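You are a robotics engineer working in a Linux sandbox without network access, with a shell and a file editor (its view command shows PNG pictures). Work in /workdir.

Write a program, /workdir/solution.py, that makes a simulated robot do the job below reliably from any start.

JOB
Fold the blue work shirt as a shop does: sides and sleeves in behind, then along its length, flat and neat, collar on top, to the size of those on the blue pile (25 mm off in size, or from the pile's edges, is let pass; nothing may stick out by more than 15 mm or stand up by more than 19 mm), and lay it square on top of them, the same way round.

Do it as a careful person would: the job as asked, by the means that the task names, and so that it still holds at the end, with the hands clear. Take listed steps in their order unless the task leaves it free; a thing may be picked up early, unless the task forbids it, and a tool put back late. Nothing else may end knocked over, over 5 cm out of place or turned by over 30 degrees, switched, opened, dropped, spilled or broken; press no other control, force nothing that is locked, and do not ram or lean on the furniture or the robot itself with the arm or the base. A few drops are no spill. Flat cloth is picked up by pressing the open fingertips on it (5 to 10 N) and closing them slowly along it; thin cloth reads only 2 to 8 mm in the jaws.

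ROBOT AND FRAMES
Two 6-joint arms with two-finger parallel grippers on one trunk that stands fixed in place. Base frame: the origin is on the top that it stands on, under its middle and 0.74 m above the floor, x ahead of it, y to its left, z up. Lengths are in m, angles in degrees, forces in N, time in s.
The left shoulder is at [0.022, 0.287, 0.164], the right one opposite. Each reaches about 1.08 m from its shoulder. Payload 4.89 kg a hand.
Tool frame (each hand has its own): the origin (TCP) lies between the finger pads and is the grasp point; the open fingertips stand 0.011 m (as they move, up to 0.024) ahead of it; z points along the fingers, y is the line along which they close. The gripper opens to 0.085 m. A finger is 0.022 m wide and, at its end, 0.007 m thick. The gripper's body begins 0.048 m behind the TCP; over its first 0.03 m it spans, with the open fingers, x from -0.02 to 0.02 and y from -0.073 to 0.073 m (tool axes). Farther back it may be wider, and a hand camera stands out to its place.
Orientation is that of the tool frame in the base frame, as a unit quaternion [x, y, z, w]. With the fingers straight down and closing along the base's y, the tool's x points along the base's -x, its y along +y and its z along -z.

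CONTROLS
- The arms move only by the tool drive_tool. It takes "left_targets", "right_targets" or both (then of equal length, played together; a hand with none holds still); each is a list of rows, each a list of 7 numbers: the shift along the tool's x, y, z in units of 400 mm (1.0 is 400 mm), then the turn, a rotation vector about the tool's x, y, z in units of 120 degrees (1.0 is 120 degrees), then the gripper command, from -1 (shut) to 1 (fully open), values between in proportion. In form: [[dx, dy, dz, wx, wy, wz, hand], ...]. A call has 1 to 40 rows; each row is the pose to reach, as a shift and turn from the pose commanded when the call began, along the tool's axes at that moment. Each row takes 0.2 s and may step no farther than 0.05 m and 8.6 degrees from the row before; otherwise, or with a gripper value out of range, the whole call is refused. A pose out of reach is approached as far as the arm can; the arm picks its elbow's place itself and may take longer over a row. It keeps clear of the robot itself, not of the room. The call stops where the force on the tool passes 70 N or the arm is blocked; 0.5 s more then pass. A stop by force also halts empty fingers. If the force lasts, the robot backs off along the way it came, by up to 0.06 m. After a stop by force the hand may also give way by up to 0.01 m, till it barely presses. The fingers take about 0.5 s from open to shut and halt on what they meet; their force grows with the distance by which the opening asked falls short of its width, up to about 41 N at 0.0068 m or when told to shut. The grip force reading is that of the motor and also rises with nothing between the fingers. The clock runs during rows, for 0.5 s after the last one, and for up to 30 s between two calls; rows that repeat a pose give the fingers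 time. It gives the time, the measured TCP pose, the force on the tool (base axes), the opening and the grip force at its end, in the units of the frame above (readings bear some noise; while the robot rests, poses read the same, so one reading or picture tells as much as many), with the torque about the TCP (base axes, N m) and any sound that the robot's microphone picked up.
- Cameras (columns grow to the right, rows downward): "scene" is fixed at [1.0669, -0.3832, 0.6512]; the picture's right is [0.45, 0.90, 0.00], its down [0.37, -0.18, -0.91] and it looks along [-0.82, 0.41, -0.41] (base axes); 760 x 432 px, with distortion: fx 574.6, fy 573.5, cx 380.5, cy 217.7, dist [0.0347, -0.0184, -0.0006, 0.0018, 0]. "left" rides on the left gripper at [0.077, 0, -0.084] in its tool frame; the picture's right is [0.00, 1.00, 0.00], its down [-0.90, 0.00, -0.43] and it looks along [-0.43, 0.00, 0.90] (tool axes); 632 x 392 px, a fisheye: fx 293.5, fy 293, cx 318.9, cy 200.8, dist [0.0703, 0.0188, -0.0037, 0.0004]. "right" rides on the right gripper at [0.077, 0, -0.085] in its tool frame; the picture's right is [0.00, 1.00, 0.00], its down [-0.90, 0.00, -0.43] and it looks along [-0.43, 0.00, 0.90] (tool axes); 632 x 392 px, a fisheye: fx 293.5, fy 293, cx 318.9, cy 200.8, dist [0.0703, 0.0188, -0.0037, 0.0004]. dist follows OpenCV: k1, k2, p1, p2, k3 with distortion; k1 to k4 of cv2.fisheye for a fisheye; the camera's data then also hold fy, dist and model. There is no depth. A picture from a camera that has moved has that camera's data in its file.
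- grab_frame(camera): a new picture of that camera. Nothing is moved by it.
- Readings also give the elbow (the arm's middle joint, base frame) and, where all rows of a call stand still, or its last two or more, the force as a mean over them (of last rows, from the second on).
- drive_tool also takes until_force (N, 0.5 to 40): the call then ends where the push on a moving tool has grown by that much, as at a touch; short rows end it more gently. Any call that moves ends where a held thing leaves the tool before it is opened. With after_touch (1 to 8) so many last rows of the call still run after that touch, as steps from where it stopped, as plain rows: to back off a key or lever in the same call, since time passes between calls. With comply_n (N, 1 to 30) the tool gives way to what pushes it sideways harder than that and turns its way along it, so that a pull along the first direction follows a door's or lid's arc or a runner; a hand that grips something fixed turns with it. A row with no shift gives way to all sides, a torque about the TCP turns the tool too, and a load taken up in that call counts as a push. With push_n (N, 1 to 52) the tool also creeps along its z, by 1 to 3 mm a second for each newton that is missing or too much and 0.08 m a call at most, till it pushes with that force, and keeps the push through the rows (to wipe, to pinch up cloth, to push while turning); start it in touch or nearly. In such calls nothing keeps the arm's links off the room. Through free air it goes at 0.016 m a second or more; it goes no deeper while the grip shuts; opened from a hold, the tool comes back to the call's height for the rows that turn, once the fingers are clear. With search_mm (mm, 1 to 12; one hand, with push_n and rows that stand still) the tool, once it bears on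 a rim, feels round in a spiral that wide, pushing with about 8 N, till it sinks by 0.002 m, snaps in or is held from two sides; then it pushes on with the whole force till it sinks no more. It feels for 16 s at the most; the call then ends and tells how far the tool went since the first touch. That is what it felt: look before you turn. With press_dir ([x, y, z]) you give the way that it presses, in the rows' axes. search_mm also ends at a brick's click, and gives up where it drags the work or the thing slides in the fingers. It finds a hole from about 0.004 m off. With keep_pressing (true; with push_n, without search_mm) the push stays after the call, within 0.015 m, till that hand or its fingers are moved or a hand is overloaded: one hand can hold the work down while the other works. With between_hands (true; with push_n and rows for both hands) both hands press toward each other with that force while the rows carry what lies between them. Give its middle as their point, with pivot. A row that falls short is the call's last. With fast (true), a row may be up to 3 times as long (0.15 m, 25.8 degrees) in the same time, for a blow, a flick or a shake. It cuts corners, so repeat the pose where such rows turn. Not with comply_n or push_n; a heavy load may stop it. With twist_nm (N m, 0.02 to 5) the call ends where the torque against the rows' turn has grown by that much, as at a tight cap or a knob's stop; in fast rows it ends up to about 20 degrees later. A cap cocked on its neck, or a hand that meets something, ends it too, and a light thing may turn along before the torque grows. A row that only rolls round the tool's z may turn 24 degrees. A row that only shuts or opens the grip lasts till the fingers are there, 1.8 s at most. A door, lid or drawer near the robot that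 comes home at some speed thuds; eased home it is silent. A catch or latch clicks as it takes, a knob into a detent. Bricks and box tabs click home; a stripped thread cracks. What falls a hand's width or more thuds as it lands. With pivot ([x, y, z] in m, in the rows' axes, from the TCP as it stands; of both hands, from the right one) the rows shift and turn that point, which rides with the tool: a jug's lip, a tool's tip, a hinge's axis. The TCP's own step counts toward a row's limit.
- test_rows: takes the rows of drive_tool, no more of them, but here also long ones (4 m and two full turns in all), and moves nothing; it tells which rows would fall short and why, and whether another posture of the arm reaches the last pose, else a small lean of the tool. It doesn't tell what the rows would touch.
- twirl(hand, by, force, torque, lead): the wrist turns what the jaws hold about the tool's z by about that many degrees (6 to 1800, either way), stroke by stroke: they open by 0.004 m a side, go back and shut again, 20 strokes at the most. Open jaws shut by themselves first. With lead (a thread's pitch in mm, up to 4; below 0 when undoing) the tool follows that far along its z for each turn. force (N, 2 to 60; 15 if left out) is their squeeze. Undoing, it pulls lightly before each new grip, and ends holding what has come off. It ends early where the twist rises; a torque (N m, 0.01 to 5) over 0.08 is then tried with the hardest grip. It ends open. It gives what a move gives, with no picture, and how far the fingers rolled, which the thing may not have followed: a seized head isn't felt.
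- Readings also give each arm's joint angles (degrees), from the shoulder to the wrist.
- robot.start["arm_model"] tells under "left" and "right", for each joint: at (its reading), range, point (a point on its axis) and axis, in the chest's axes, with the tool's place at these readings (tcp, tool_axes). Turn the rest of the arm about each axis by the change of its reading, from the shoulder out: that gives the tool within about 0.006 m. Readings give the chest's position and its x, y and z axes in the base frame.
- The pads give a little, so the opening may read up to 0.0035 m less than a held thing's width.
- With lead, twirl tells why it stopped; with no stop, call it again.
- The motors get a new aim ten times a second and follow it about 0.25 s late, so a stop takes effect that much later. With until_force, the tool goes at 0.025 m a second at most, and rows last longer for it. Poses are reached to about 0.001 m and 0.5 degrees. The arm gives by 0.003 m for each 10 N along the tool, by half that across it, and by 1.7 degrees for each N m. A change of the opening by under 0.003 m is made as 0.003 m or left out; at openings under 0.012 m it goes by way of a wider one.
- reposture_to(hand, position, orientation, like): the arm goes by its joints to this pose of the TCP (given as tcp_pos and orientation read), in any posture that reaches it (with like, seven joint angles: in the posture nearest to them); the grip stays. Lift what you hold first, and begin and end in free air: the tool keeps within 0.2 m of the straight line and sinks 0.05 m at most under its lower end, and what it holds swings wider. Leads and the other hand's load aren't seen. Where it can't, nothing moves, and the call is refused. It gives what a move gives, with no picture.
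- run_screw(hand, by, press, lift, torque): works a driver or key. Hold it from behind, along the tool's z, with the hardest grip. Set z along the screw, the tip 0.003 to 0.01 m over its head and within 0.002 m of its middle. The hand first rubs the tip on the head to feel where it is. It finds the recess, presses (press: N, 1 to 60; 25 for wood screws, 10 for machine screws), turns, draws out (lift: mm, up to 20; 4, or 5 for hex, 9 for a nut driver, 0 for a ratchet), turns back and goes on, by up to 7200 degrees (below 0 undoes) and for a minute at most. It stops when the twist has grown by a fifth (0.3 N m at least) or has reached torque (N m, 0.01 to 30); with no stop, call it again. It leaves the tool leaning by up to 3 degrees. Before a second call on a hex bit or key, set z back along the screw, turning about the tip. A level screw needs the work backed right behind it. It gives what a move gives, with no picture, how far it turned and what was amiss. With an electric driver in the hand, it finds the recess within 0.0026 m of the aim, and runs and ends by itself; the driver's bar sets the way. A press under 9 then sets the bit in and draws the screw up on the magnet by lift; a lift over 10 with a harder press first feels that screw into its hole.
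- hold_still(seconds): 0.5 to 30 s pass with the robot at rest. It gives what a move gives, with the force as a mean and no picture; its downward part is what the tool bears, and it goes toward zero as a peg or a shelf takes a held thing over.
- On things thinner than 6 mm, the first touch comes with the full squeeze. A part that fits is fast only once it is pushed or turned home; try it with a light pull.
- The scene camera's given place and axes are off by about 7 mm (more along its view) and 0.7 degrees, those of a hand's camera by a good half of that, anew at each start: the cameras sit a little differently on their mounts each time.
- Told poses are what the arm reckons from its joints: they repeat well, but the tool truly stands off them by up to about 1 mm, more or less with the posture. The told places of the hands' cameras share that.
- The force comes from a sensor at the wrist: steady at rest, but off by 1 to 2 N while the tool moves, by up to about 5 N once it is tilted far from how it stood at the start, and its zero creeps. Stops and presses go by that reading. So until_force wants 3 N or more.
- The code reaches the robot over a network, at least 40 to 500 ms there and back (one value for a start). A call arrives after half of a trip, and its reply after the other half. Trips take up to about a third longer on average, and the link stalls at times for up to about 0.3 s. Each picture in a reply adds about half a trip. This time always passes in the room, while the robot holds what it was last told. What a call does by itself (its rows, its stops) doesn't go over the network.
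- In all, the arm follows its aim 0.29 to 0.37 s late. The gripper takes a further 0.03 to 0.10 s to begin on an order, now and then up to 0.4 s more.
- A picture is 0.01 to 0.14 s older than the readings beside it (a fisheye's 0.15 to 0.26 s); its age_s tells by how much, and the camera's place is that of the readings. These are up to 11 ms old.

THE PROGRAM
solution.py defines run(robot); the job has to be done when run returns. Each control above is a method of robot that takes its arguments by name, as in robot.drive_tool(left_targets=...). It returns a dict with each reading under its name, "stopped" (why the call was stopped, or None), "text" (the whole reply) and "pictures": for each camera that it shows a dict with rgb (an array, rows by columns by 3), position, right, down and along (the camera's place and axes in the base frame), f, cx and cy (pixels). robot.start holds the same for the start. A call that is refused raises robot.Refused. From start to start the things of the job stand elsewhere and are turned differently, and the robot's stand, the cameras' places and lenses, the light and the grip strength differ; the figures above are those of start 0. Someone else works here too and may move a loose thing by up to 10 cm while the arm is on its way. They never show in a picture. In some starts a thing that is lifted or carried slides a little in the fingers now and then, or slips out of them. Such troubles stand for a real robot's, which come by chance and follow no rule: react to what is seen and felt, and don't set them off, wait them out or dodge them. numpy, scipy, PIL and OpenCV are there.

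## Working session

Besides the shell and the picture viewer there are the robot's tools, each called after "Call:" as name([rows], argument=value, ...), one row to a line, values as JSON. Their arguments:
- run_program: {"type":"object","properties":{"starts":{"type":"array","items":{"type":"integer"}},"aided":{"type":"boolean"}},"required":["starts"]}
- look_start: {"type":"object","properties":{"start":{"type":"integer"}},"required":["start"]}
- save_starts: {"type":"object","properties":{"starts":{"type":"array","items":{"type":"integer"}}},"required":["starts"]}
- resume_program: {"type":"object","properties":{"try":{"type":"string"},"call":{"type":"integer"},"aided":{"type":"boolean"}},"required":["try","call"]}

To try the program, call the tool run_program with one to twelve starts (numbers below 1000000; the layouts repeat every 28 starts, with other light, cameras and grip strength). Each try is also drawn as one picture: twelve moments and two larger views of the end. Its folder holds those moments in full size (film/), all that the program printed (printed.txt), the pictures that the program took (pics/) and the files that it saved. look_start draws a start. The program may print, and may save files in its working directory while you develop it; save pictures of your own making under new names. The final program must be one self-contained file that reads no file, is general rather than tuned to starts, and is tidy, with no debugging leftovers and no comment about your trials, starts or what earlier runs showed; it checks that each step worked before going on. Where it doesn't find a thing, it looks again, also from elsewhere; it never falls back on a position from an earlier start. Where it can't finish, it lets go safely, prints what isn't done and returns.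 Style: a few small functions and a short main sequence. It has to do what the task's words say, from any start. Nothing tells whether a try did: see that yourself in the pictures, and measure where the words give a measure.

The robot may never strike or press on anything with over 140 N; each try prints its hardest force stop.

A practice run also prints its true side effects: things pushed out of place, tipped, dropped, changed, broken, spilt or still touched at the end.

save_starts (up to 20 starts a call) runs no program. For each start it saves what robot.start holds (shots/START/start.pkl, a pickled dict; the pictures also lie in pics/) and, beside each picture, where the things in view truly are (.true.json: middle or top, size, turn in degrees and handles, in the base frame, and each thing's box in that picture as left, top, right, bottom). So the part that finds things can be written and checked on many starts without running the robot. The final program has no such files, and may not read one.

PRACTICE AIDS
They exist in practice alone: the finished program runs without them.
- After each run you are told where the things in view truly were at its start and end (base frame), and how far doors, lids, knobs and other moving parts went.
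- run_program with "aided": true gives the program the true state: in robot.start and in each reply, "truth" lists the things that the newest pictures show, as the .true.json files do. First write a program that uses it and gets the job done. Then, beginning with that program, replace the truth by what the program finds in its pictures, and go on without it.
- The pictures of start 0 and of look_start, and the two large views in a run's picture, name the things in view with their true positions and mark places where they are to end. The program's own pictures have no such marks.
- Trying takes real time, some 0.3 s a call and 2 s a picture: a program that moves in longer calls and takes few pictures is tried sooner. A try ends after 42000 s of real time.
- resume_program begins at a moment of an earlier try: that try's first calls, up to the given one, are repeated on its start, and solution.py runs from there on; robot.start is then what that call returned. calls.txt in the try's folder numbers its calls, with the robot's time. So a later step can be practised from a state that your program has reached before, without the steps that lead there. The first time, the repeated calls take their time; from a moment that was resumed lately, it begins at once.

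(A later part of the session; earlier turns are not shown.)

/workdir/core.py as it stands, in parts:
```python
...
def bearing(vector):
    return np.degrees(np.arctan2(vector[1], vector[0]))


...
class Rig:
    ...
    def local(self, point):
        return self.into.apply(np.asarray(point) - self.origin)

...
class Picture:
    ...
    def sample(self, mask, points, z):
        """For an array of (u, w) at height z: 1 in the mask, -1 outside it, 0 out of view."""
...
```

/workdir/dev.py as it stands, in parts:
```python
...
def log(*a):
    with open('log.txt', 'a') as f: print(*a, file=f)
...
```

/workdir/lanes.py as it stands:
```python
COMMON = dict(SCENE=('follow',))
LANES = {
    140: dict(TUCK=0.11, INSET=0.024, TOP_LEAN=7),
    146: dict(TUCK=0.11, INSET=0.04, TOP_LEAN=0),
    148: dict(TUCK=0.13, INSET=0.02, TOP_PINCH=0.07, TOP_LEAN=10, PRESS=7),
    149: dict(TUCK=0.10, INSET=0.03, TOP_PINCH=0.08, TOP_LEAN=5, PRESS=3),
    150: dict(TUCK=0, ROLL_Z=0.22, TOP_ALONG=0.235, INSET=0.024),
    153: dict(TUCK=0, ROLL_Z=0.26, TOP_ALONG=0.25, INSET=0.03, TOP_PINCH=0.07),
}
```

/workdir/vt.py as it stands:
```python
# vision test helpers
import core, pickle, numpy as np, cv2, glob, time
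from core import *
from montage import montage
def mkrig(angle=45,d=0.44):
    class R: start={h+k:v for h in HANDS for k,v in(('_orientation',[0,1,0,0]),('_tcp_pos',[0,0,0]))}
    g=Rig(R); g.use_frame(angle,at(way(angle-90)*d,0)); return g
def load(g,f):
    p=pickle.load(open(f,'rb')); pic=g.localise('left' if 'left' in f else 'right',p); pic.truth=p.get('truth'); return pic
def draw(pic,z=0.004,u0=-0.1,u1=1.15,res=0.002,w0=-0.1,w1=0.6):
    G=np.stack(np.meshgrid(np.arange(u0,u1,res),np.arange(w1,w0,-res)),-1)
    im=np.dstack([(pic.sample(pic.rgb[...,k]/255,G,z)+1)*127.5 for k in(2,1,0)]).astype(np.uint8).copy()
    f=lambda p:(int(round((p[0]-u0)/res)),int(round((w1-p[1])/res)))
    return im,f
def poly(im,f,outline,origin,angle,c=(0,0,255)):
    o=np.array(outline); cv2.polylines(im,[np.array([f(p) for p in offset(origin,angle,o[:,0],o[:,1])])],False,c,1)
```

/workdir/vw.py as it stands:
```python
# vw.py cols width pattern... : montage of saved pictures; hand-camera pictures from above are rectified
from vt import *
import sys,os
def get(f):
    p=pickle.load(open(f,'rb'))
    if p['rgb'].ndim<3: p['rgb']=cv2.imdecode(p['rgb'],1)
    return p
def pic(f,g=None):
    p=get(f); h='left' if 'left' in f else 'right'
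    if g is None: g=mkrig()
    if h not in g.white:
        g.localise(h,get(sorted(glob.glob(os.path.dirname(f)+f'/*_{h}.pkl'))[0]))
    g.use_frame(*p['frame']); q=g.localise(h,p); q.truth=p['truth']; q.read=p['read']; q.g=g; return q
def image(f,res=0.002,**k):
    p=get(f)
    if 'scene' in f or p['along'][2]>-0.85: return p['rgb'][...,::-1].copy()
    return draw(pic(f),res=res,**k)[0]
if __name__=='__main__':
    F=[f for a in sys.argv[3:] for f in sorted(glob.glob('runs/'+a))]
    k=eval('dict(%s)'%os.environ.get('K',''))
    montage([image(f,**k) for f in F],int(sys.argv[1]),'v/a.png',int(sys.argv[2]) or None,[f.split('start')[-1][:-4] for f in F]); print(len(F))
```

View /workdir/v/a.png

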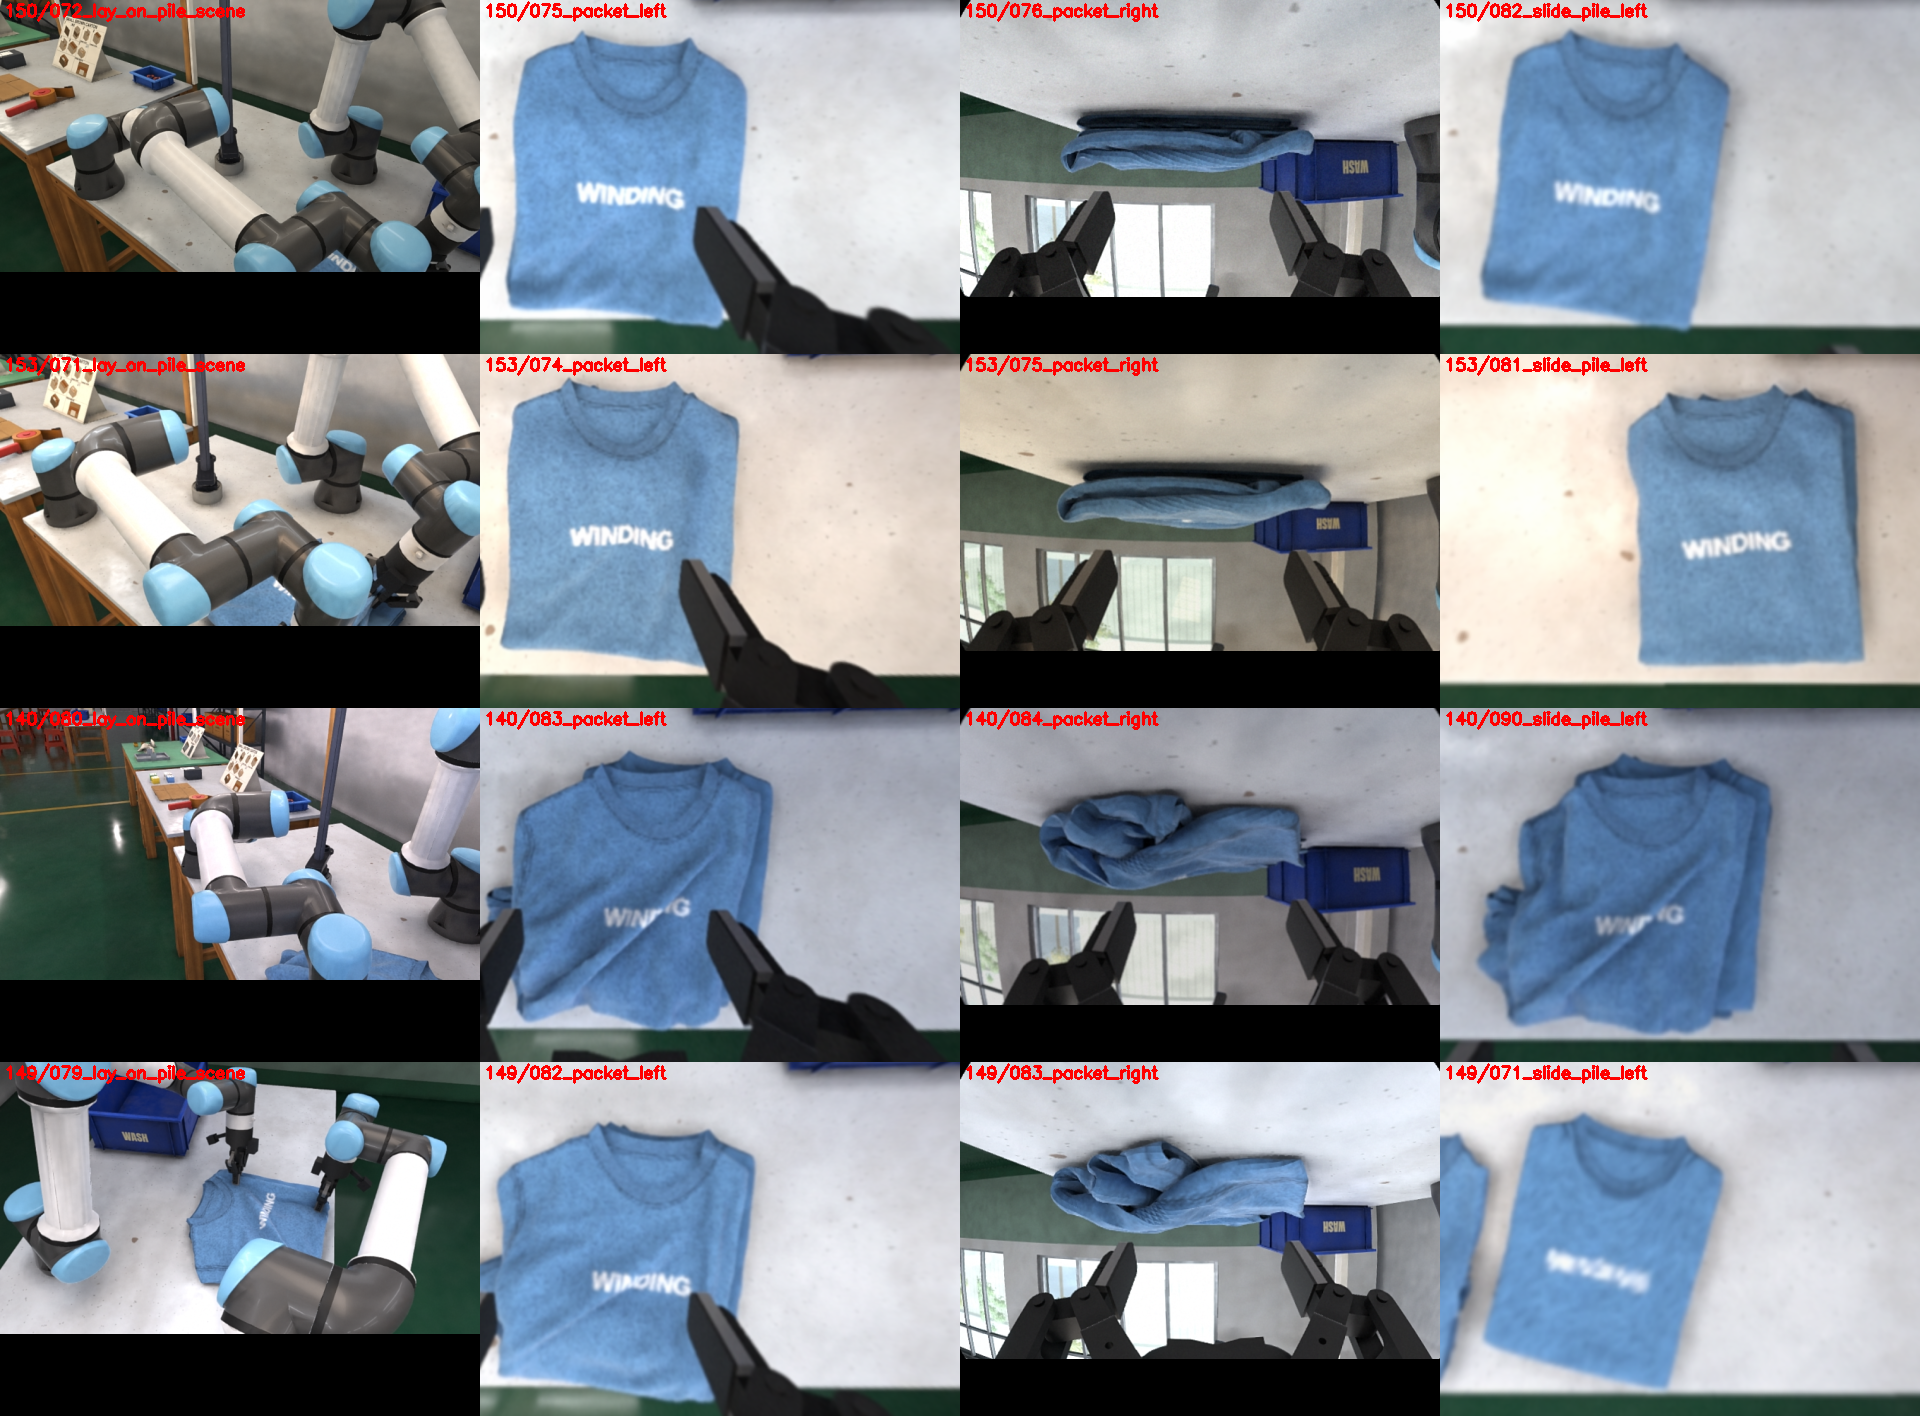

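```bash
cd /workdir && cat > meas.py <<'E'
# meas.py run_dir... : true rectangle of the shirt against the pile, stereo height map
from vw import *
def rect(g,t):
    c=g.local(t['corners'])[:,:2]; e=np.roll(c,-1,0)-c; L=np.linalg.norm(e,axis=1); k=np.argmax(abs(e[:2,1]))
    return c.mean(0),bearing(e[k])%180,L[1-k],L[k]
def stereo(a,b,centre,zs,res=0.002,hw=0.19,hl=0.23):
    G=np.stack(np.meshgrid(np.arange(-hw,hw,res),np.arange(hl,-hl,-res)),-1)+centre; S=[]
    def hp(p,z):
        i=p.sample(p.rgb.mean(2)/255,G,z); return i-cv2.GaussianBlur(i,(0,0),4)
    B=lambda x:cv2.GaussianBlur(x,(0,0),4)
    for z in zs:
        i,j=hp(a,z),hp(b,z); S.append(B(i*j)/np.sqrt(B(i*i)*B(j*j)+1e-12))
    S=np.array(S); return zs[S.argmax(0)],S.max(0)
if __name__=='__main__':
    ims=[]
    for r in sys.argv[1:]:
        F=sorted(glob.glob(f'runs/{r}/*packet_left.pkl')); a=pic(F[0])
        for t in a.truth:
            if 'shirt' in t['name']: print(r,t['name'],{k:np.round(v,3).tolist() for k,v in t.items() if k not in('name','own_corners','corners')}, np.round(np.hstack(rect(a.g,t)),3) if 'corners' in t else '')
        P=[l for l in open(f'runs/{r}/log.txt') if 'find_pile' in l]; print(P[-2][:110])
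        if len(F)>1:
            c=rect(a.g,[t for t in a.truth if t['name']=='blue work shirt'][0])[0]
            H,Q=stereo(a,pic(F[1]),c,np.arange(-0.01,0.1,0.002))
            im=cv2.applyColorMap(np.clip((H-0.03)/0.06*255,0,255).astype(np.uint8),cv2.COLORMAP_JET); im[Q<0.5]=0; ims.append(im)
            m=(Q>0.6)&(H>0.04); print('heights',np.percentile(H[m],[10,25,50,75,90]),m.mean())
    if ims: cv2.imwrite('v/a.png',cv2.resize(np.hstack(ims),None,fx=2,fy=2))
E
python meas.py 019_start150 019_start153; python - <<'E'
from vw import *
ims=[cv2.resize(get(f)['rgb'][::-1,::-1,::-1][130:290,110:520],None,fx=2.2,fy=2.2,interpolation=cv2.INTER_CUBIC) for f in sorted(glob.glob('runs/019_start15*/*packet_right.pkl'))]
a=cv2.imread('v/a.png'); b=np.vstack(ims); h=max(len(a),len(b)); pad=lambda x:np.pad(x,((0,h-len(x)),(0,0),(0,0)))
cv2.imwrite('v/a.png',np.hstack([pad(a),pad(b)]))
E
```

```text
019_start150 blue work shirt {'centre': [0.479, 0.218, 0.051], 'top_z': 0.08, 'lies_open': 0.31, 'neck': [0.349, 0.37, 0.041]} [ 0.495  0.223 87.797  0.274  0.324]
019_start150 folded blue work shirt {'centre': [0.479, 0.251, 0.029], 'size': [0.286, 0.372, 0.02], 'yaw': 40.0, 'tilt': 0, 'foot_top_z': [0.02, 0.039]} 
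019_start150 folded blue work shirt {'centre': [0.48, 0.262, 0.009], 'size': [0.286, 0.372, 0.02], 'yaw': 39.0, 'tilt': 0, 'foot_top_z': [-0.004, 0.022]} 
    find_pile Slab(centre=array([0.509, 0.245]), collar=np.float64(84.5), width=0.28, length=0.365)

heights [0.046 0.05  0.058 0.064 0.07 ] 0.5616018306636156
019_start153 blue work shirt {'centre': [0.499, 0.194, 0.05], 'top_z': 0.082, 'lies_open': 0.32, 'neck': [0.362, 0.337, 0.041]} [ 0.49   0.238 87.778  0.304  0.313]
019_start153 folded blue work shirt {'centre': [0.498, 0.233, 0.029], 'size': [0.286, 0.372, 0.02], 'yaw': 40.0, 'tilt': 0, 'foot_top_z': [0.02, 0.039]} 
019_start153 folded blue work shirt {'centre': [0.502, 0.244, 0.009], 'size': [0.286, 0.372, 0.02], 'yaw': 39.0, 'tilt': 0, 'foot_top_z': [-0.004, 0.022]} 
    find_pile Slab(centre=array([0.513, 0.26 ]), collar=np.float64(85.5), width=0.28, length=0.365)

heights [0.042 0.046 0.052 0.06  0.064] 0.4397254004576659
```

View /workdir/v/a.png

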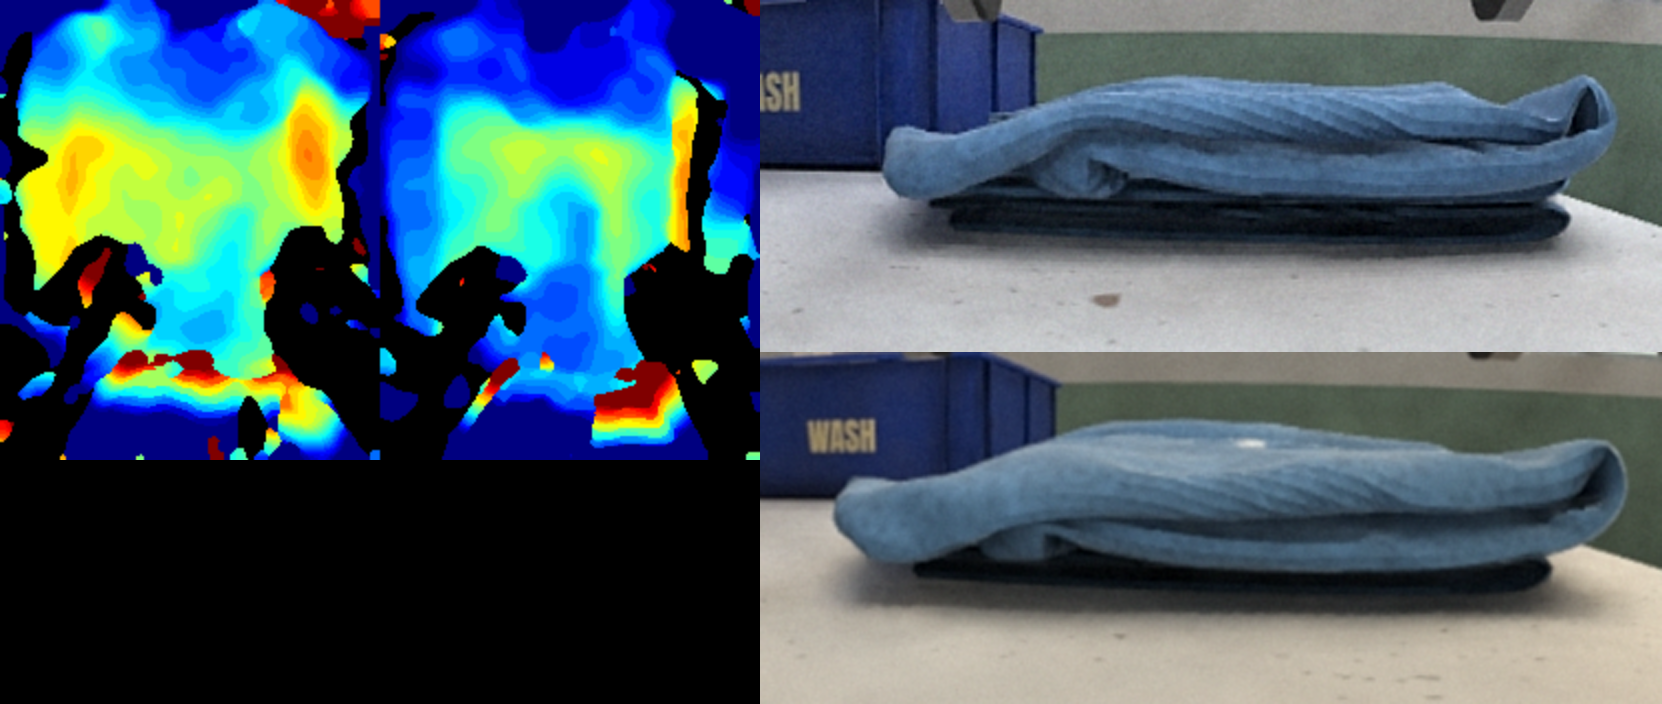

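```bash
cd /workdir && wc -l core.py dev.py lanes.py && sed -n 1,420p core.py
```

```text
  678 core.py
   67 dev.py
    9 lanes.py
  754 total
"""Fold the blue work shirt and lay it on the blue pile.

The work is done in the table's frame: u runs along the front edge toward the
robot's left, w from that edge inward, z up. A hand's place is its fingertips'.
"""
from collections import namedtuple

import cv2
import numpy as np
from scipy.spatial.transform import Rotation

HANDS = ("left", "right")
SIDE = {"left": 1, "right": -1}
OTHER = {"left": "right", "right": "left"}
OPEN, SHUT = 0.085, 0.0

# Parts of the flat shirt's outline as (from the hem, across), cloth on their left.
HEM_CORNER = [(0.0, -0.05), (0.0, -0.215), (0.2, -0.22)]
SLEEVE = [(0.395, -0.245), (0.37, -0.284), (0.487, -0.366), (0.59, -0.2), (0.625, -0.125)]
SHOULDER = [(0.545, -0.272), (0.59, -0.2), (0.645, -0.08), (0.622, -0.05), (0.614, -0.02), (0.614, 0.01)]
NECK = [(0.575, -0.225), (0.59, -0.2), (0.645, -0.08), (0.628, -0.045), (0.625, 0.0),
        (0.628, 0.045), (0.645, 0.08), (0.617, 0.14)]
PILE = [(-0.175, 0.133), (-0.175, -0.133), (0.0, -0.138), (0.145, -0.138), (0.177, -0.072), (0.168, -0.04),
        (0.168, 0.04), (0.177, 0.072), (0.145, 0.138), (0.0, 0.138), (-0.175, 0.133)]
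FOLDED = (0.28, 0.365)

CELL = 0.003
GRID = np.stack(np.meshgrid(np.arange(-0.6, 1.3, CELL), np.arange(-0.1, 0.6, CELL), indexing="ij"), -1)

ATTEMPTS = 3
STRETCH, CROSS, CLOSE = 0.035, 0.006, (1, 1, 0.5, 0)
SIDE_PINCH, LENGTH_PINCH = 0.065, 0.065
TURN_W, TURN_Z, END_W, IRON_Z, RISE, STRIP_U = 0.39, 0.26, 0.05, 0.3, 0.035, 0.11
TUCK, ROLL_Z, INSET, TOP_PINCH, TOP_LEAN, TOP_ALONG, PRESS, PARK = 0.11, 0.2, 0.024, 0.065, 7, 0.265, 5, 0.955

Slab = namedtuple("Slab", "centre collar width length")


class Trouble(Exception):
    """A step did not work."""


def way(angle):
    return np.array([np.cos(np.radians(angle)), np.sin(np.radians(angle))])


def way3(vector):
    return vector / np.linalg.norm(vector)


def bearing(vector):
    return np.degrees(np.arctan2(vector[1], vector[0]))


def offset(origin, angle, along, across=0.0):
    """The point(s) so far along the direction `angle` from origin, and so far to its left."""
    return origin + np.multiply.outer(along, way(angle)) + np.multiply.outer(across, way(angle + 90))


def at(point, z):
    return np.array([point[0], point[1], z])


def leaning(lean, toward):
    return Rotation.from_rotvec(np.radians(lean) * at(way(toward - 90), 0))


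def fingers(yaw, lean=0, toward=None):
    """Fingers down and closing across `yaw`, then leant to point toward a direction."""
    upright = Rotation.from_euler("z", yaw, degrees=True) * Rotation.from_quat([0, 1, 0, 0])
    return leaning(lean, yaw if toward is None else toward) * upright


def to_tips(turn, opening):
    """From the TCP to the fingertips."""
    ahead = np.interp(opening, [0.017, 0.034, 0.051, 0.068, 0.085], [0.024, 0.0232, 0.0209, 0.0166, 0.011])
    return turn.apply([0, 0, ahead])


class Rig:
    """The two arms and their cameras, seen from the table's frame."""

    def __init__(self, robot):
        self.robot, self.state = robot, robot.start
        self.pose = {hand: (None, None, OPEN) for hand in HANDS}
        self.white = {}
        self.use_frame(0.0, np.zeros(3))

    def use_frame(self, angle, origin):
        self.angle, self.origin = angle, origin
        self.into = Rotation.from_euler("z", -angle, degrees=True)
        for hand in HANDS:
            self.pose[hand] = self.measured(hand)

    def local(self, point):
        return self.into.apply(np.asarray(point) - self.origin)

    def tips(self, hand):
        return self.pose[hand][0]

    def holds(self, hand):
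        return self.pose[hand][2] == SHUT and 0.0007 < self.state[hand + "_gripper_width"] < 0.03

    def measured(self, hand):
        turn = self.into * Rotation.from_quat(self.state[hand + "_orientation"])
        opening = self.pose[hand][2]
        return self.local(self.state[hand + "_tcp_pos"]) + to_tips(turn, opening), turn, opening

    def within_reach(self, hand, tips, turn):
        """Lean the tool away from its shoulder as far as the arm's length asks for."""
        shoulder = self.local([0.06, 0.42 * SIDE[hand], 0.164])
        for _ in range(45):
            axis = turn.apply([0, 0, 1])
            wrist = tips - 0.266 * axis - shoulder
            swing = np.degrees(np.arcsin(min(1, 0.134 / np.hypot(*wrist[:2]))))
            sideways = at(way(bearing(wrist) + SIDE[hand] * swing + 90), 0)
            link = np.cross(axis, sideways)
            wrist -= 0.1 * link / np.linalg.norm(link) + (wrist @ sideways) * sideways
            if np.linalg.norm(wrist) < 0.80:
                break
            turn = leaning(2, bearing(tips - shoulder)) * turn
        return turn

    def move(self, step=0.049, rest=0, options=None, **ways):
        """Take the hands through waypoints (tips, turn, opening); what is None or left out stays."""
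        paths = {hand: [self.pose[hand]] for hand in ways}
        for leg, points in enumerate(zip(*ways.values())):
            legs, count = {}, 1
            for hand, point in zip(ways, points):
                old = paths[hand][-1]
                tips, turn, opening = (o if n is None else n for o, n in zip(old, (*point, None, None, None)))
                tips = np.array(tips, float)
                turn = self.within_reach(hand, tips, turn)
                spin = (old[1].inv() * turn).as_rotvec()
                shift = np.linalg.norm(tips - old[0]) + 0.024 * np.linalg.norm(spin) + 0.34 * abs(opening - old[2])
                count = max(count, shift / (step[leg] if np.ndim(step) else step), np.linalg.norm(spin) / 0.145)
                legs[hand] = old, tips - old[0], spin, opening
            for hand, (old, shift, spin, opening) in legs.items():
                paths[hand] += [(old[0] + t * shift, old[1] * Rotation.from_rotvec(t * spin),
                                 old[2] * (1 - t) + t * opening)
                                for t in np.linspace(0, 1, int(np.ceil(count)) + 1)[1:]]
        self.play({hand: path[1:] + path[-1:] * rest for hand, path in paths.items()}, **(options or {}))

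    def play(self, paths, **options):
        """Send poses as rows, in as few calls as may be, and see that they were reached."""
        while all(paths.values()):
            rows = {hand: [self.row(hand, pose) for pose in path[:40]] for hand, path in paths.items()}
            far = [i for hand in rows for i, row in enumerate(rows[hand]) if np.linalg.norm(row[3:6]) > 1.4]
            count = min(far + [len(part) for part in rows.values()])
            self.state = self.robot.drive_tool(**{hand + "_targets": rows[hand][:count] for hand in rows}, **options)
            for hand in paths:
                self.pose[hand] = paths[hand][count - 1]
            off = max(np.linalg.norm(self.measured(hand)[0] - self.tips(hand)) for hand in paths)
            if options or self.state["stopped"] or off > 0.015:
                for hand in paths:
                    self.pose[hand] = self.measured(hand)
                if not options:
                    raise Trouble(self.state["stopped"] or "a move fell short")
            paths = {hand: path[count:] for hand, path in paths.items()}

    def row(self, hand, pose):
        (here, facing, before), (tips, turn, opening) = self.pose[hand], pose
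        shift = facing.inv().apply(tips - to_tips(turn, opening) - here + to_tips(facing, before))
        spin = (facing.inv() * turn).as_rotvec(degrees=True)
        return [*map(float, shift / 0.4), *map(float, spin / 120), float(2 * opening / OPEN - 1)]

    def look(self, hand):
        reply = self.robot.grab_frame(camera=hand)
        self.state = {**self.state, **reply}
        self.pose = {hand: self.measured(hand) for hand in HANDS}
        return self.localise(hand, reply["pictures"][hand])

    def localise(self, hand, shot):
        """A hand camera's picture, with the table's white and the shirt's blue made out."""
        picture = Picture(shot, self.local(shot["position"]),
                          self.into.apply([shot[axis] for axis in ("right", "down", "along")]))
        rgb = picture.rgb
        if hand not in self.white:
            top = rgb[(rgb.min(2) > 0.6 * np.percentile(rgb[..., 1], 95)) & (rgb[..., 0] > 0.8 * rgb[..., 2])]
            self.white[hand] = np.median(top, 0)
        red, green, blue = np.moveaxis(rgb / self.white[hand], 2, 0)
        hue = (green - red) / np.maximum(blue - red, 0.01)
        picture.cloth = (red < 0.75 * blue) & (blue > 0.16) & (hue > 0.29) & (hue < 0.53)
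        picture.floor = (green > 1.1 * red) & (green > 1.05 * blue) & (green < 0.6)
        picture.table = (red > 0.8 * blue) & (red > 0.55)
        return picture


class Picture:
    """A fisheye picture with its camera's place and axes."""

    def __init__(self, shot, position, axes):
        self.rgb = cv2.GaussianBlur(np.asarray(shot["rgb"], np.float32), (0, 0), 0.7)
        self.position, self.axes = position, axes
        self.lens = np.array([[shot["f"], 0, shot["cx"]], [0, shot["fy"], shot["cy"]], [0, 0, 1.0]])
        self.dist = np.array(shot["dist"], float)

    def sample(self, mask, points, z):
        """For an array of (u, w) at height z: 1 in the mask, -1 outside it, 0 out of view."""
        seen = (np.dstack([points, np.full(points.shape[:2], z)]) - self.position) @ self.axes.T
        radius = np.hypot(seen[..., 0], seen[..., 1]) + 1e-9
        angle = np.arctan2(radius, seen[..., 2])
        scale = angle * np.polyval([*self.dist[::-1], 1], np.minimum(angle, 1.3) ** 2) / radius
        pixels = (seen[..., :2] * scale[..., None] * np.diag(self.lens)[:2] + self.lens[:2, 2]).astype(np.float32)
        return cv2.remap(mask.astype(np.float32) * 2 - 1, pixels[..., 0], pixels[..., 1], cv2.INTER_LINEAR)

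    def rays(self, mask):
        pixels = np.argwhere(mask)[:, None, ::-1].astype(float)
        flat = cv2.fisheye.undistortPoints(pixels, self.lens, self.dist)[:, 0]
        rays = np.column_stack([flat, np.ones(len(flat))]) @ self.axes
        return rays / np.linalg.norm(rays, axis=1, keepdims=True)


# Finding things

def largest(mask):
    mask = cv2.morphologyEx(mask.astype(np.uint8), cv2.MORPH_OPEN, np.ones((3, 3), np.uint8))
    count, labels, stats, _ = cv2.connectedComponentsWithStats(mask)
    return labels == (1 + np.argmax(stats[1:, cv2.CC_STAT_AREA]) if count > 1 else -1)


def find_edge(pictures):
    """The table's front edge as the angle and origin of a frame, from base-frame pictures."""
    grid = np.stack(np.meshgrid(np.arange(0.1, 1.0, CELL), np.arange(-0.5, 0.6, CELL), indexing="ij"), -1)
    points = []
    for picture in pictures:
        table, floor = (cv2.blur(picture.sample(mask, grid, 0), (5, 5)) for mask in (picture.table, picture.floor))
        points += list(grid[(table > -0.5) & (floor > -0.5)])
    points = np.reshape(points, (-1, 2))
    votes = [np.histogram(points @ way(angle - 90), 100, (0, 1))[0] for angle in range(180)]
    angle, distance = np.unravel_index(np.argmax(votes), (180, 100))
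    points = points[abs(points @ way(angle - 90) - (distance + 0.5) / 100) < 0.012]
    if len(points) < 150:
        return None
    along = np.linalg.svd(points - points.mean(0), full_matrices=False)[2][0]
    angle = bearing(along) % 180
    return angle, at(way(angle - 90) * (points.mean(0) @ way(angle - 90)), 0)


def top_view(picture, z=0.004, pile=None):
    """Where cloth lies on GRID (1) and where not (-1); the pile's place is left open (0)."""
    view = picture.sample(picture.cloth, GRID, z)
    if pile:
        along, across = ((GRID - pile.centre) @ way(pile.collar - turn) for turn in (0, 90))
        view[(across > -pile.width / 2 - 0.008) & (abs(along) < pile.length / 2 + 0.03)] = 0
    return view


def match(view, outline, angles):
    """Fit an outline to a top view: the fit (1 at best), its origin and its angle."""
    outline = np.array(outline)
    middle = outline.mean(0)
    band = np.array([(*offset(a - middle, bearing(b - a), along, depth), np.sign(depth))
                     for a, b in zip(outline, outline[1:])
                     for along in np.arange(0, np.linalg.norm(b - a), CELL)
                     for depth in (-0.012, -0.007, -0.002, 0.002, 0.007, 0.012)])
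    half = int(np.hypot(band[:, 0], band[:, 1]).max() / CELL) + 2
    fits = []
    for angle in angles:
        kernel = np.zeros((2 * half + 1, 2 * half + 1), np.float32)
        cells = np.round(offset(0, angle, band[:, 0], band[:, 1]) / CELL).astype(int) + half
        np.add.at(kernel, tuple(cells.T), band[:, 2] / len(band))
        fit = cv2.filter2D(view, -1, kernel, borderType=cv2.BORDER_CONSTANT)
        best = np.unravel_index(np.argmax(fit), fit.shape)
        fits.append((float(fit[best]), offset(GRID[best], angle, *-middle), angle))
    return max(fits, key=lambda found: found[0])


def find_pile(picture, beyond=-1.0):
    """The pile, which lies at a greater u than `beyond`."""
    view = np.minimum(top_view(picture), top_view(picture, 0.035)) * (GRID[..., 0] > beyond)
    fit, centre, collar = match(view, PILE, range(60, 121, 3))
    fit, centre, collar = match(view, PILE, collar + np.arange(-2.5, 2.6, 0.5))
    return Slab(centre, collar, *FOLDED) if fit > 0.3 else None


def find_heap(picture, pile):
    """Where to take hold of the loose shirt, and whether it is heaped up there."""
    shirt = largest((top_view(picture, 0.045, pile) > 0) & (GRID[..., 1] > 0))
    area = shirt.sum() * CELL ** 2
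    if area < 0.015:
        return None
    if area < 0.075:
        return GRID[shirt].mean(0), True
    depth = cv2.distanceTransform(shirt.astype(np.uint8), cv2.DIST_L2, 5) * CELL
    inside = GRID[depth > min(0.05, 0.8 * depth.max())]
    return inside[np.argmin(inside[:, 0])], False


def find_tip(picture, holder):
    """The ray to the lowest tip of what hangs from the place `holder`."""
    near = picture.cloth.copy()
    if not near.any():
        return None
    rays, gap = picture.rays(near), (holder - picture.position)[:2]
    flat = np.hypot(rays[:, 0], rays[:, 1])
    height = picture.position[2] + np.linalg.norm(gap) * rays[:, 2] / flat
    aside = rays[:, :2] @ way(bearing(gap) + 90) / flat * np.linalg.norm(gap)
    near[picture.cloth] = (abs(aside) < 0.17) & (height > 0.12) & (rays[:, :2] @ gap > 0)
    shirt = largest(near)[picture.cloth]
    if shirt.sum() < 300:
        return None
    ray = rays[shirt & (height < height[shirt].min() + 0.012)].mean(0)
    return ray / np.linalg.norm(ray)


def meeting(*lines):
    """The point nearest to some lines, each given by a point and a unit direction."""
    across = [np.eye(3) - np.outer(direction, direction) for _, direction in lines]
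    return np.linalg.solve(sum(across), sum(m @ point for m, (point, _) in zip(across, lines)))


def find_shoulder(picture, pile):
    """The shoulder seam of the sleeve that lies open toward the edge, and the shirt's direction."""
    view = top_view(picture, pile=pile)
    fit, origin, angle = max((match(view, part, range(-80, -24, 3)) for part in (SLEEVE, SHOULDER)), key=lambda m: m[0])
    return (offset(origin, angle, 0.568, -0.195), angle) if fit > 0.55 else None


def find_fold_line(picture, pile):
    """Hem and shoulder end of the outer side's fold line, and whether the print lies up."""
    view = top_view(picture, pile=pile)
    hem_fit, *hem = match(view, HEM_CORNER, range(-21, 22, 3))
    neck_fit, *neck = match(view, NECK, range(-21, 22, 3))
    ends = offset(*hem, 0.022, -pile.width / 2), offset(*neck, 0.585, -pile.width / 2)
    if min(hem_fit, neck_fit) < 0.5 or abs(np.linalg.norm(ends[1] - ends[0]) - 0.58) > 0.04:
        return None
    chest = offset(*neck, *np.meshgrid(np.arange(0.38, 0.49, CELL), np.arange(-0.09, 0.03, CELL)))
    return ends, (picture.sample(picture.table, chest, 0.004) > 0).mean() > 0.03


def find_folded(picture, pile, collar):
    """The shirt with its sides folded in, its collar toward about the direction given."""
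    points = GRID[largest(top_view(picture, 0.01, pile) > 0)]
    if len(points) * CELL ** 2 < 0.05:
        return None
    for refine in (True, True, False):
        along, across = points @ way(collar), points @ way(collar + 90)
        stations = np.arange(along.min() + 0.04, along.max() - 0.08, 0.01)
        sides = np.array([np.percentile(across[abs(along - station) < 0.005], [0, 100]) for station in stations])
        collar += refine * bearing((1, np.polyfit(stations, sides.mean(1), 1)[0]))
    right, left = np.median(sides, 0)
    near = np.median([along[abs(across - line) < 0.005].min() for line in np.linspace(right + 0.03, left - 0.03, 9)])
    return Slab(offset(0, collar, (near + along.max()) / 2, (right + left) / 2), collar, left - right, along.max() - near)


def seek(rig, what, find, u=0.5, w=0.3):
    """Look down on the table with the left hand, from other places too, till find(picture) answers."""
    for du, dw in ((0, 0), (-0.08, -0.08), (0.08, 0.05)):
        rig.move(rest=1, left=[((u + du, w + dw, 0.54), fingers(-90, -3), OPEN)])
        found = find(rig.look("left"))
        if found is not None:
            return found
    raise Trouble(f"{what} was not found")


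# Handling cloth

def pinch(rig, places, opening):
    """Press the open fingertips on the cloth and shut them. places: hand -> (point, turn)."""
    rig.move(step=[0.049, 0.04, 0.012], **{
        hand: [(at(point, 0.08), turn, opening), (at(point, 0.02),), (at(point, 0.005),)]
        for hand, (point, turn) in places.items()})
    paths = {}
    for hand in places:
        tips, turn, _ = rig.pose[hand]
        tcp = tips - to_tips(turn, opening)
        paths[hand] = [(tcp + to_tips(turn, part * opening), turn, part * opening) for part in CLOSE]
    rig.play(paths, push_n=7)
    if not all(rig.holds(hand) for hand in places):
        raise Trouble("a pinch came up empty")


def rest_pose(hand):
    return ((0.5, 0.3, 0.54), fingers(-90, -3), OPEN) if hand == "left" else ((0.05, 0.08, 0.35), fingers(0), OPEN)


def release(rig, hands=HANDS):
    """Open a little, draw the fingers back off the cloth and go out of the way."""
    ways = {}
    for hand in hands:
        tips, turn, _ = rig.pose[hand]
        back = tips - 0.06 * turn.apply([0, 0, 1])
        eased = tips + 0.005 * way3(rig.tips(OTHER[hand]) - tips)
        ways[hand] = [(eased,), (eased + (0, 0, 0.004), None, 0.03), (back,), (back + (0, 0, 0.13),), rest_pose(hand)]
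    rig.move(step=[0.049, 0.008, 0.025, 0.049, 0.049], **ways)


def carry(rig, u, span, path, step=0.04, twist=0):
    """Carry the line that both hands hold, along u, through (w, z, lean of the fingers inward)."""
    rig.move(step=step, rest=1,
             right=[((u, w, z), fingers(twist, lean, 90)) for w, z, lean in path],
             left=[((u + span, w, z), fingers(0, min(lean, 30), 90)) for w, z, lean in path])
    if not all(rig.holds(hand) for hand in HANDS):
        raise Trouble("the shirt slipped out")


def hang(rig, u, span, height):
    """Lift what both hands hold till it hangs taut in front of the edge."""
    rig.move(**{hand: [(rig.tips(hand) + (0, 0, 0.1),)] for hand in HANDS})
    carry(rig, u, span, [(0.08, 0.38, 0), (-0.04, height, 0)], 0.049)


# The steps

def survey(rig):
    """Find the table's front edge and take its frame."""
    for x in (0.45, 0.35, 0.55):
        rig.move(left=[((x, 0.3, 0.58), fingers(0, -15), OPEN)], right=[((x, -0.18, 0.58), fingers(0, -15), OPEN)])
        edge = find_edge([rig.look(hand) for hand in HANDS])
        if edge:
            rig.use_frame(*edge)
            return rig.move(right=[rest_pose("right")], left=[rest_pose("left")])
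    raise Trouble("the table's edge was not found")


def slide_pile(rig, pile, u, collar, beyond=-1.0):
    """Push the pile along the table with the left hand's fingertips; gives where it then lies."""
    for _ in range(2):
        distance = u - pile.centre[0]
```

```bash
cd /workdir && cat dev.py lanes.py mk.sh ed.py meas.py; ls; ls runs* -d 2>/dev/null | head
```

```text
# ---- development wrapper
import os, sys, time, pickle, inspect, traceback
T0 = time.time()
def log(*a):
    with open('log.txt', 'a') as f: print(*a, file=f)
def chain():
    return 'packet' if any(f.function == 'packet' for f in inspect.stack(0)) else '>'.join(f.function for f in inspect.stack(0)[::-1] if f.frame.f_globals is globals() and f.function not in
                    ('run', 'move', 'play', 'chain', 'call', 'look', 'fold', 'save', 'spied', '<lambda>', '<listcomp>', '<dictcomp>'))
class Spy:
    def __init__(s, robot):
        s.r, s.start, s.Refused, s.n, s.k, s.last = robot, robot.start, robot.Refused, 0, 0, robot.start
    def save(s, r, cam, where):
        d = dict(r['pictures'][cam]); d['truth'] = r.get('truth'); d['frame'] = (RIG[0].angle, RIG[0].origin); d['where'] = where
        d['read'] = {k: v for k, v in s.last.items() if k not in ('pictures', 'arm_model', 'truth')}
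        d['rgb'] = cv2.imencode('.png', np.asarray(d['rgb']))[1]
        pickle.dump(d, open(f"{s.n:03d}_{where.split('>')[0]}_{cam}.pkl", 'wb'))
        for t in r.get('truth') or []:
            if t['name'] == 'blue work shirt':
                log('      truth', np.round(RIG[0].local(t['own_corners'] + [t['neck']]), 3).tolist(), 'top', t['top_z'], *(['corners', np.round(RIG[0].local(t['corners']), 3).tolist()] if where == 'packet' else []))
    def __getattr__(s, name):
        def call(**kw):
            r = getattr(s.r, name)(**kw); s.n += 1; where = chain(); g = RIG[0]
            if name == 'grab_frame':
                log(s.n, 'look', kw['camera'], where, 'left_tcp_pos' in r); s.save(r, kw['camera'], where); return r
            s.last = r
            log(s.n, where, 't', r['time_s'], 'wall %.0f' % (time.time() - T0), *[
                f"| {h[0]} {np.round(g.local(r[h + '_tcp_pos']), 3).tolist()} w{r[h + '_gripper_width']} F{np.round(g.into.apply(r[h + '_wrist_force']), 1).tolist()}"
                for h in HANDS], r['stopped'] or '', *[l for l in r['text'].split('\n') if any(k in l for k in ('reach', 'short', 'sound', 'heard'))])
            if any(where.endswith(k) for k in SCENE):
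                q = s.r.grab_frame(camera='scene'); s.n += 1; s.save(q, 'scene', where)
            return r
        return call
RIG = []
_init = Rig.__init__
def _new_init(self, robot):
    RIG[:] = [self]; _init(self, robot)
Rig.__init__ = _new_init
def _spy(f):
    def spied(*a, **k):
        out = f(*a, **k)
        with np.printoptions(precision=3, suppress=True, threshold=12): log('   ', f.__name__, out)
        return out
    return spied
for _n in [n for n in list(globals()) if n.startswith('find_') or n in ('take_tip', 'hang', 'feel_top') or n.startswith('judge')]:
    globals()[_n] = _spy(globals()[_n])
_fop = lay_on_pile
def packet(rig, pile):
    rig.move(rest=1, left=[(at(pile.centre + (-0.06, 0.03), 0.3), fingers(-90, -15), OPEN)],
             right=[((pile.centre[0] - 0.3, pile.centre[1], 0.095), fingers(0, 60), OPEN)])
    rig.look('left'); rig.look('right')
    rig.move(rest=1, left=[(rig.tips('left') + (0.12, 0, 0),)]); rig.look('left')
    rig.move(right=[(rig.tips('right') + (-0.05, 0, 0.05),), rest_pose('right')])
def lay_on_pile(rig, pile, *a):
    _fop(rig, pile, *a); packet(rig, pile)
_run = run
SCENE = ()
def run(robot):
    start = int(os.getcwd().split('start')[-1])
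    globals().update(COMMON); globals().update(LANES.get(start, {})); log('lane', start, COMMON, LANES.get(start))
    spy = Spy(robot)
    try:
        _run(spy)
    except Exception:
        log(traceback.format_exc())
    log('end')
COMMON = dict(SCENE=('follow',))
LANES = {
    140: dict(TUCK=0.11, INSET=0.024, TOP_LEAN=7),
    146: dict(TUCK=0.11, INSET=0.04, TOP_LEAN=0),
    148: dict(TUCK=0.13, INSET=0.02, TOP_PINCH=0.07, TOP_LEAN=10, PRESS=7),
    149: dict(TUCK=0.10, INSET=0.03, TOP_PINCH=0.08, TOP_LEAN=5, PRESS=3),
    150: dict(TUCK=0, ROLL_Z=0.22, TOP_ALONG=0.235, INSET=0.024),
    153: dict(TUCK=0, ROLL_Z=0.26, TOP_ALONG=0.25, INSET=0.03, TOP_PINCH=0.07),
}
#!/bin/bash
cat core.py dev.py lanes.py > solution.py; python -c "import solution"
s=open('/workdir/core.py').read()
def rep(a,b):
    global s
    assert s.count(a)==1,(a,s.count(a)); s=s.replace(a,b)
def between(a,b,new):
    global s
    i=s.index(a); j=s.index(b,i+1) if b else len(s); s=s[:i]+new+s[j:]
def done(): open('/workdir/core.py','w').write(s)
# meas.py run_dir... : true rectangle of the shirt against the pile, stereo height map
from vw import *
def rect(g,t):
    c=g.local(t['corners'])[:,:2]; e=np.roll(c,-1,0)-c; L=np.linalg.norm(e,axis=1); k=np.argmax(abs(e[:2,1]))
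    return c.mean(0),bearing(e[k])%180,L[1-k],L[k]
def stereo(a,b,centre,zs,res=0.002,hw=0.19,hl=0.23):
    G=np.stack(np.meshgrid(np.arange(-hw,hw,res),np.arange(hl,-hl,-res)),-1)+centre; S=[]
    def hp(p,z):
        i=p.sample(p.rgb.mean(2)/255,G,z); return i-cv2.GaussianBlur(i,(0,0),4)
    B=lambda x:cv2.GaussianBlur(x,(0,0),4)
    for z in zs:
        i,j=hp(a,z),hp(b,z); S.append(B(i*j)/np.sqrt(B(i*i)*B(j*j)+1e-12))
    S=np.array(S); return zs[S.argmax(0)],S.max(0)
if __name__=='__main__':
    ims=[]
    for r in sys.argv[1:]:
        F=sorted(glob.glob(f'runs/{r}/*packet_left.pkl')); a=pic(F[0])
        for t in a.truth:
            if 'shirt' in t['name']: print(r,t['name'],{k:np.round(v,3).tolist() for k,v in t.items() if k not in('name','own_corners','corners')}, np.round(np.hstack(rect(a.g,t)),3) if 'corners' in t else '')
        P=[l for l in open(f'runs/{r}/log.txt') if 'find_pile' in l]; print(P[-2][:110])
        if len(F)>1:
            c=rect(a.g,[t for t in a.truth if t['name']=='blue work shirt'][0])[0]
            H,Q=stereo(a,pic(F[1]),c,np.arange(-0.01,0.1,0.002))
            im=cv2.applyColorMap(np.clip((H-0.03)/0.06*255,0,255).astype(np.uint8),cv2.COLORMAP_JET); im[Q<0.5]=0; ims.append(im)
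            m=(Q>0.6)&(H>0.04); print('heights',np.percentile(H[m],[10,25,50,75,90]),m.mean())
    if ims: cv2.imwrite('v/a.png',cv2.resize(np.hstack(ims),None,fx=2,fy=2))
core.py
core_v1.py
core_v2.py
dev.py
e1.py
e2.py
e3.py
e4.py
e5.py
e6.py
e7.py
e8.py
ed.py
fakes.py
kin.py
lanes.py
lib.py
lib2.py
meas.py
mk.sh
mock.py
montage.py
o1.py
ov.py
pics
pk.py
pv.sh
runs
shots
solution.py
start0
t1.py
t10.py
t11.py
t2.py
t3.py
t4.py
t5.py
t6.py
t7.py
t8.py
t9.py
uv.py
uv2.py
v
vt.py
vw.py
x1.py
zoom.py
runs
```

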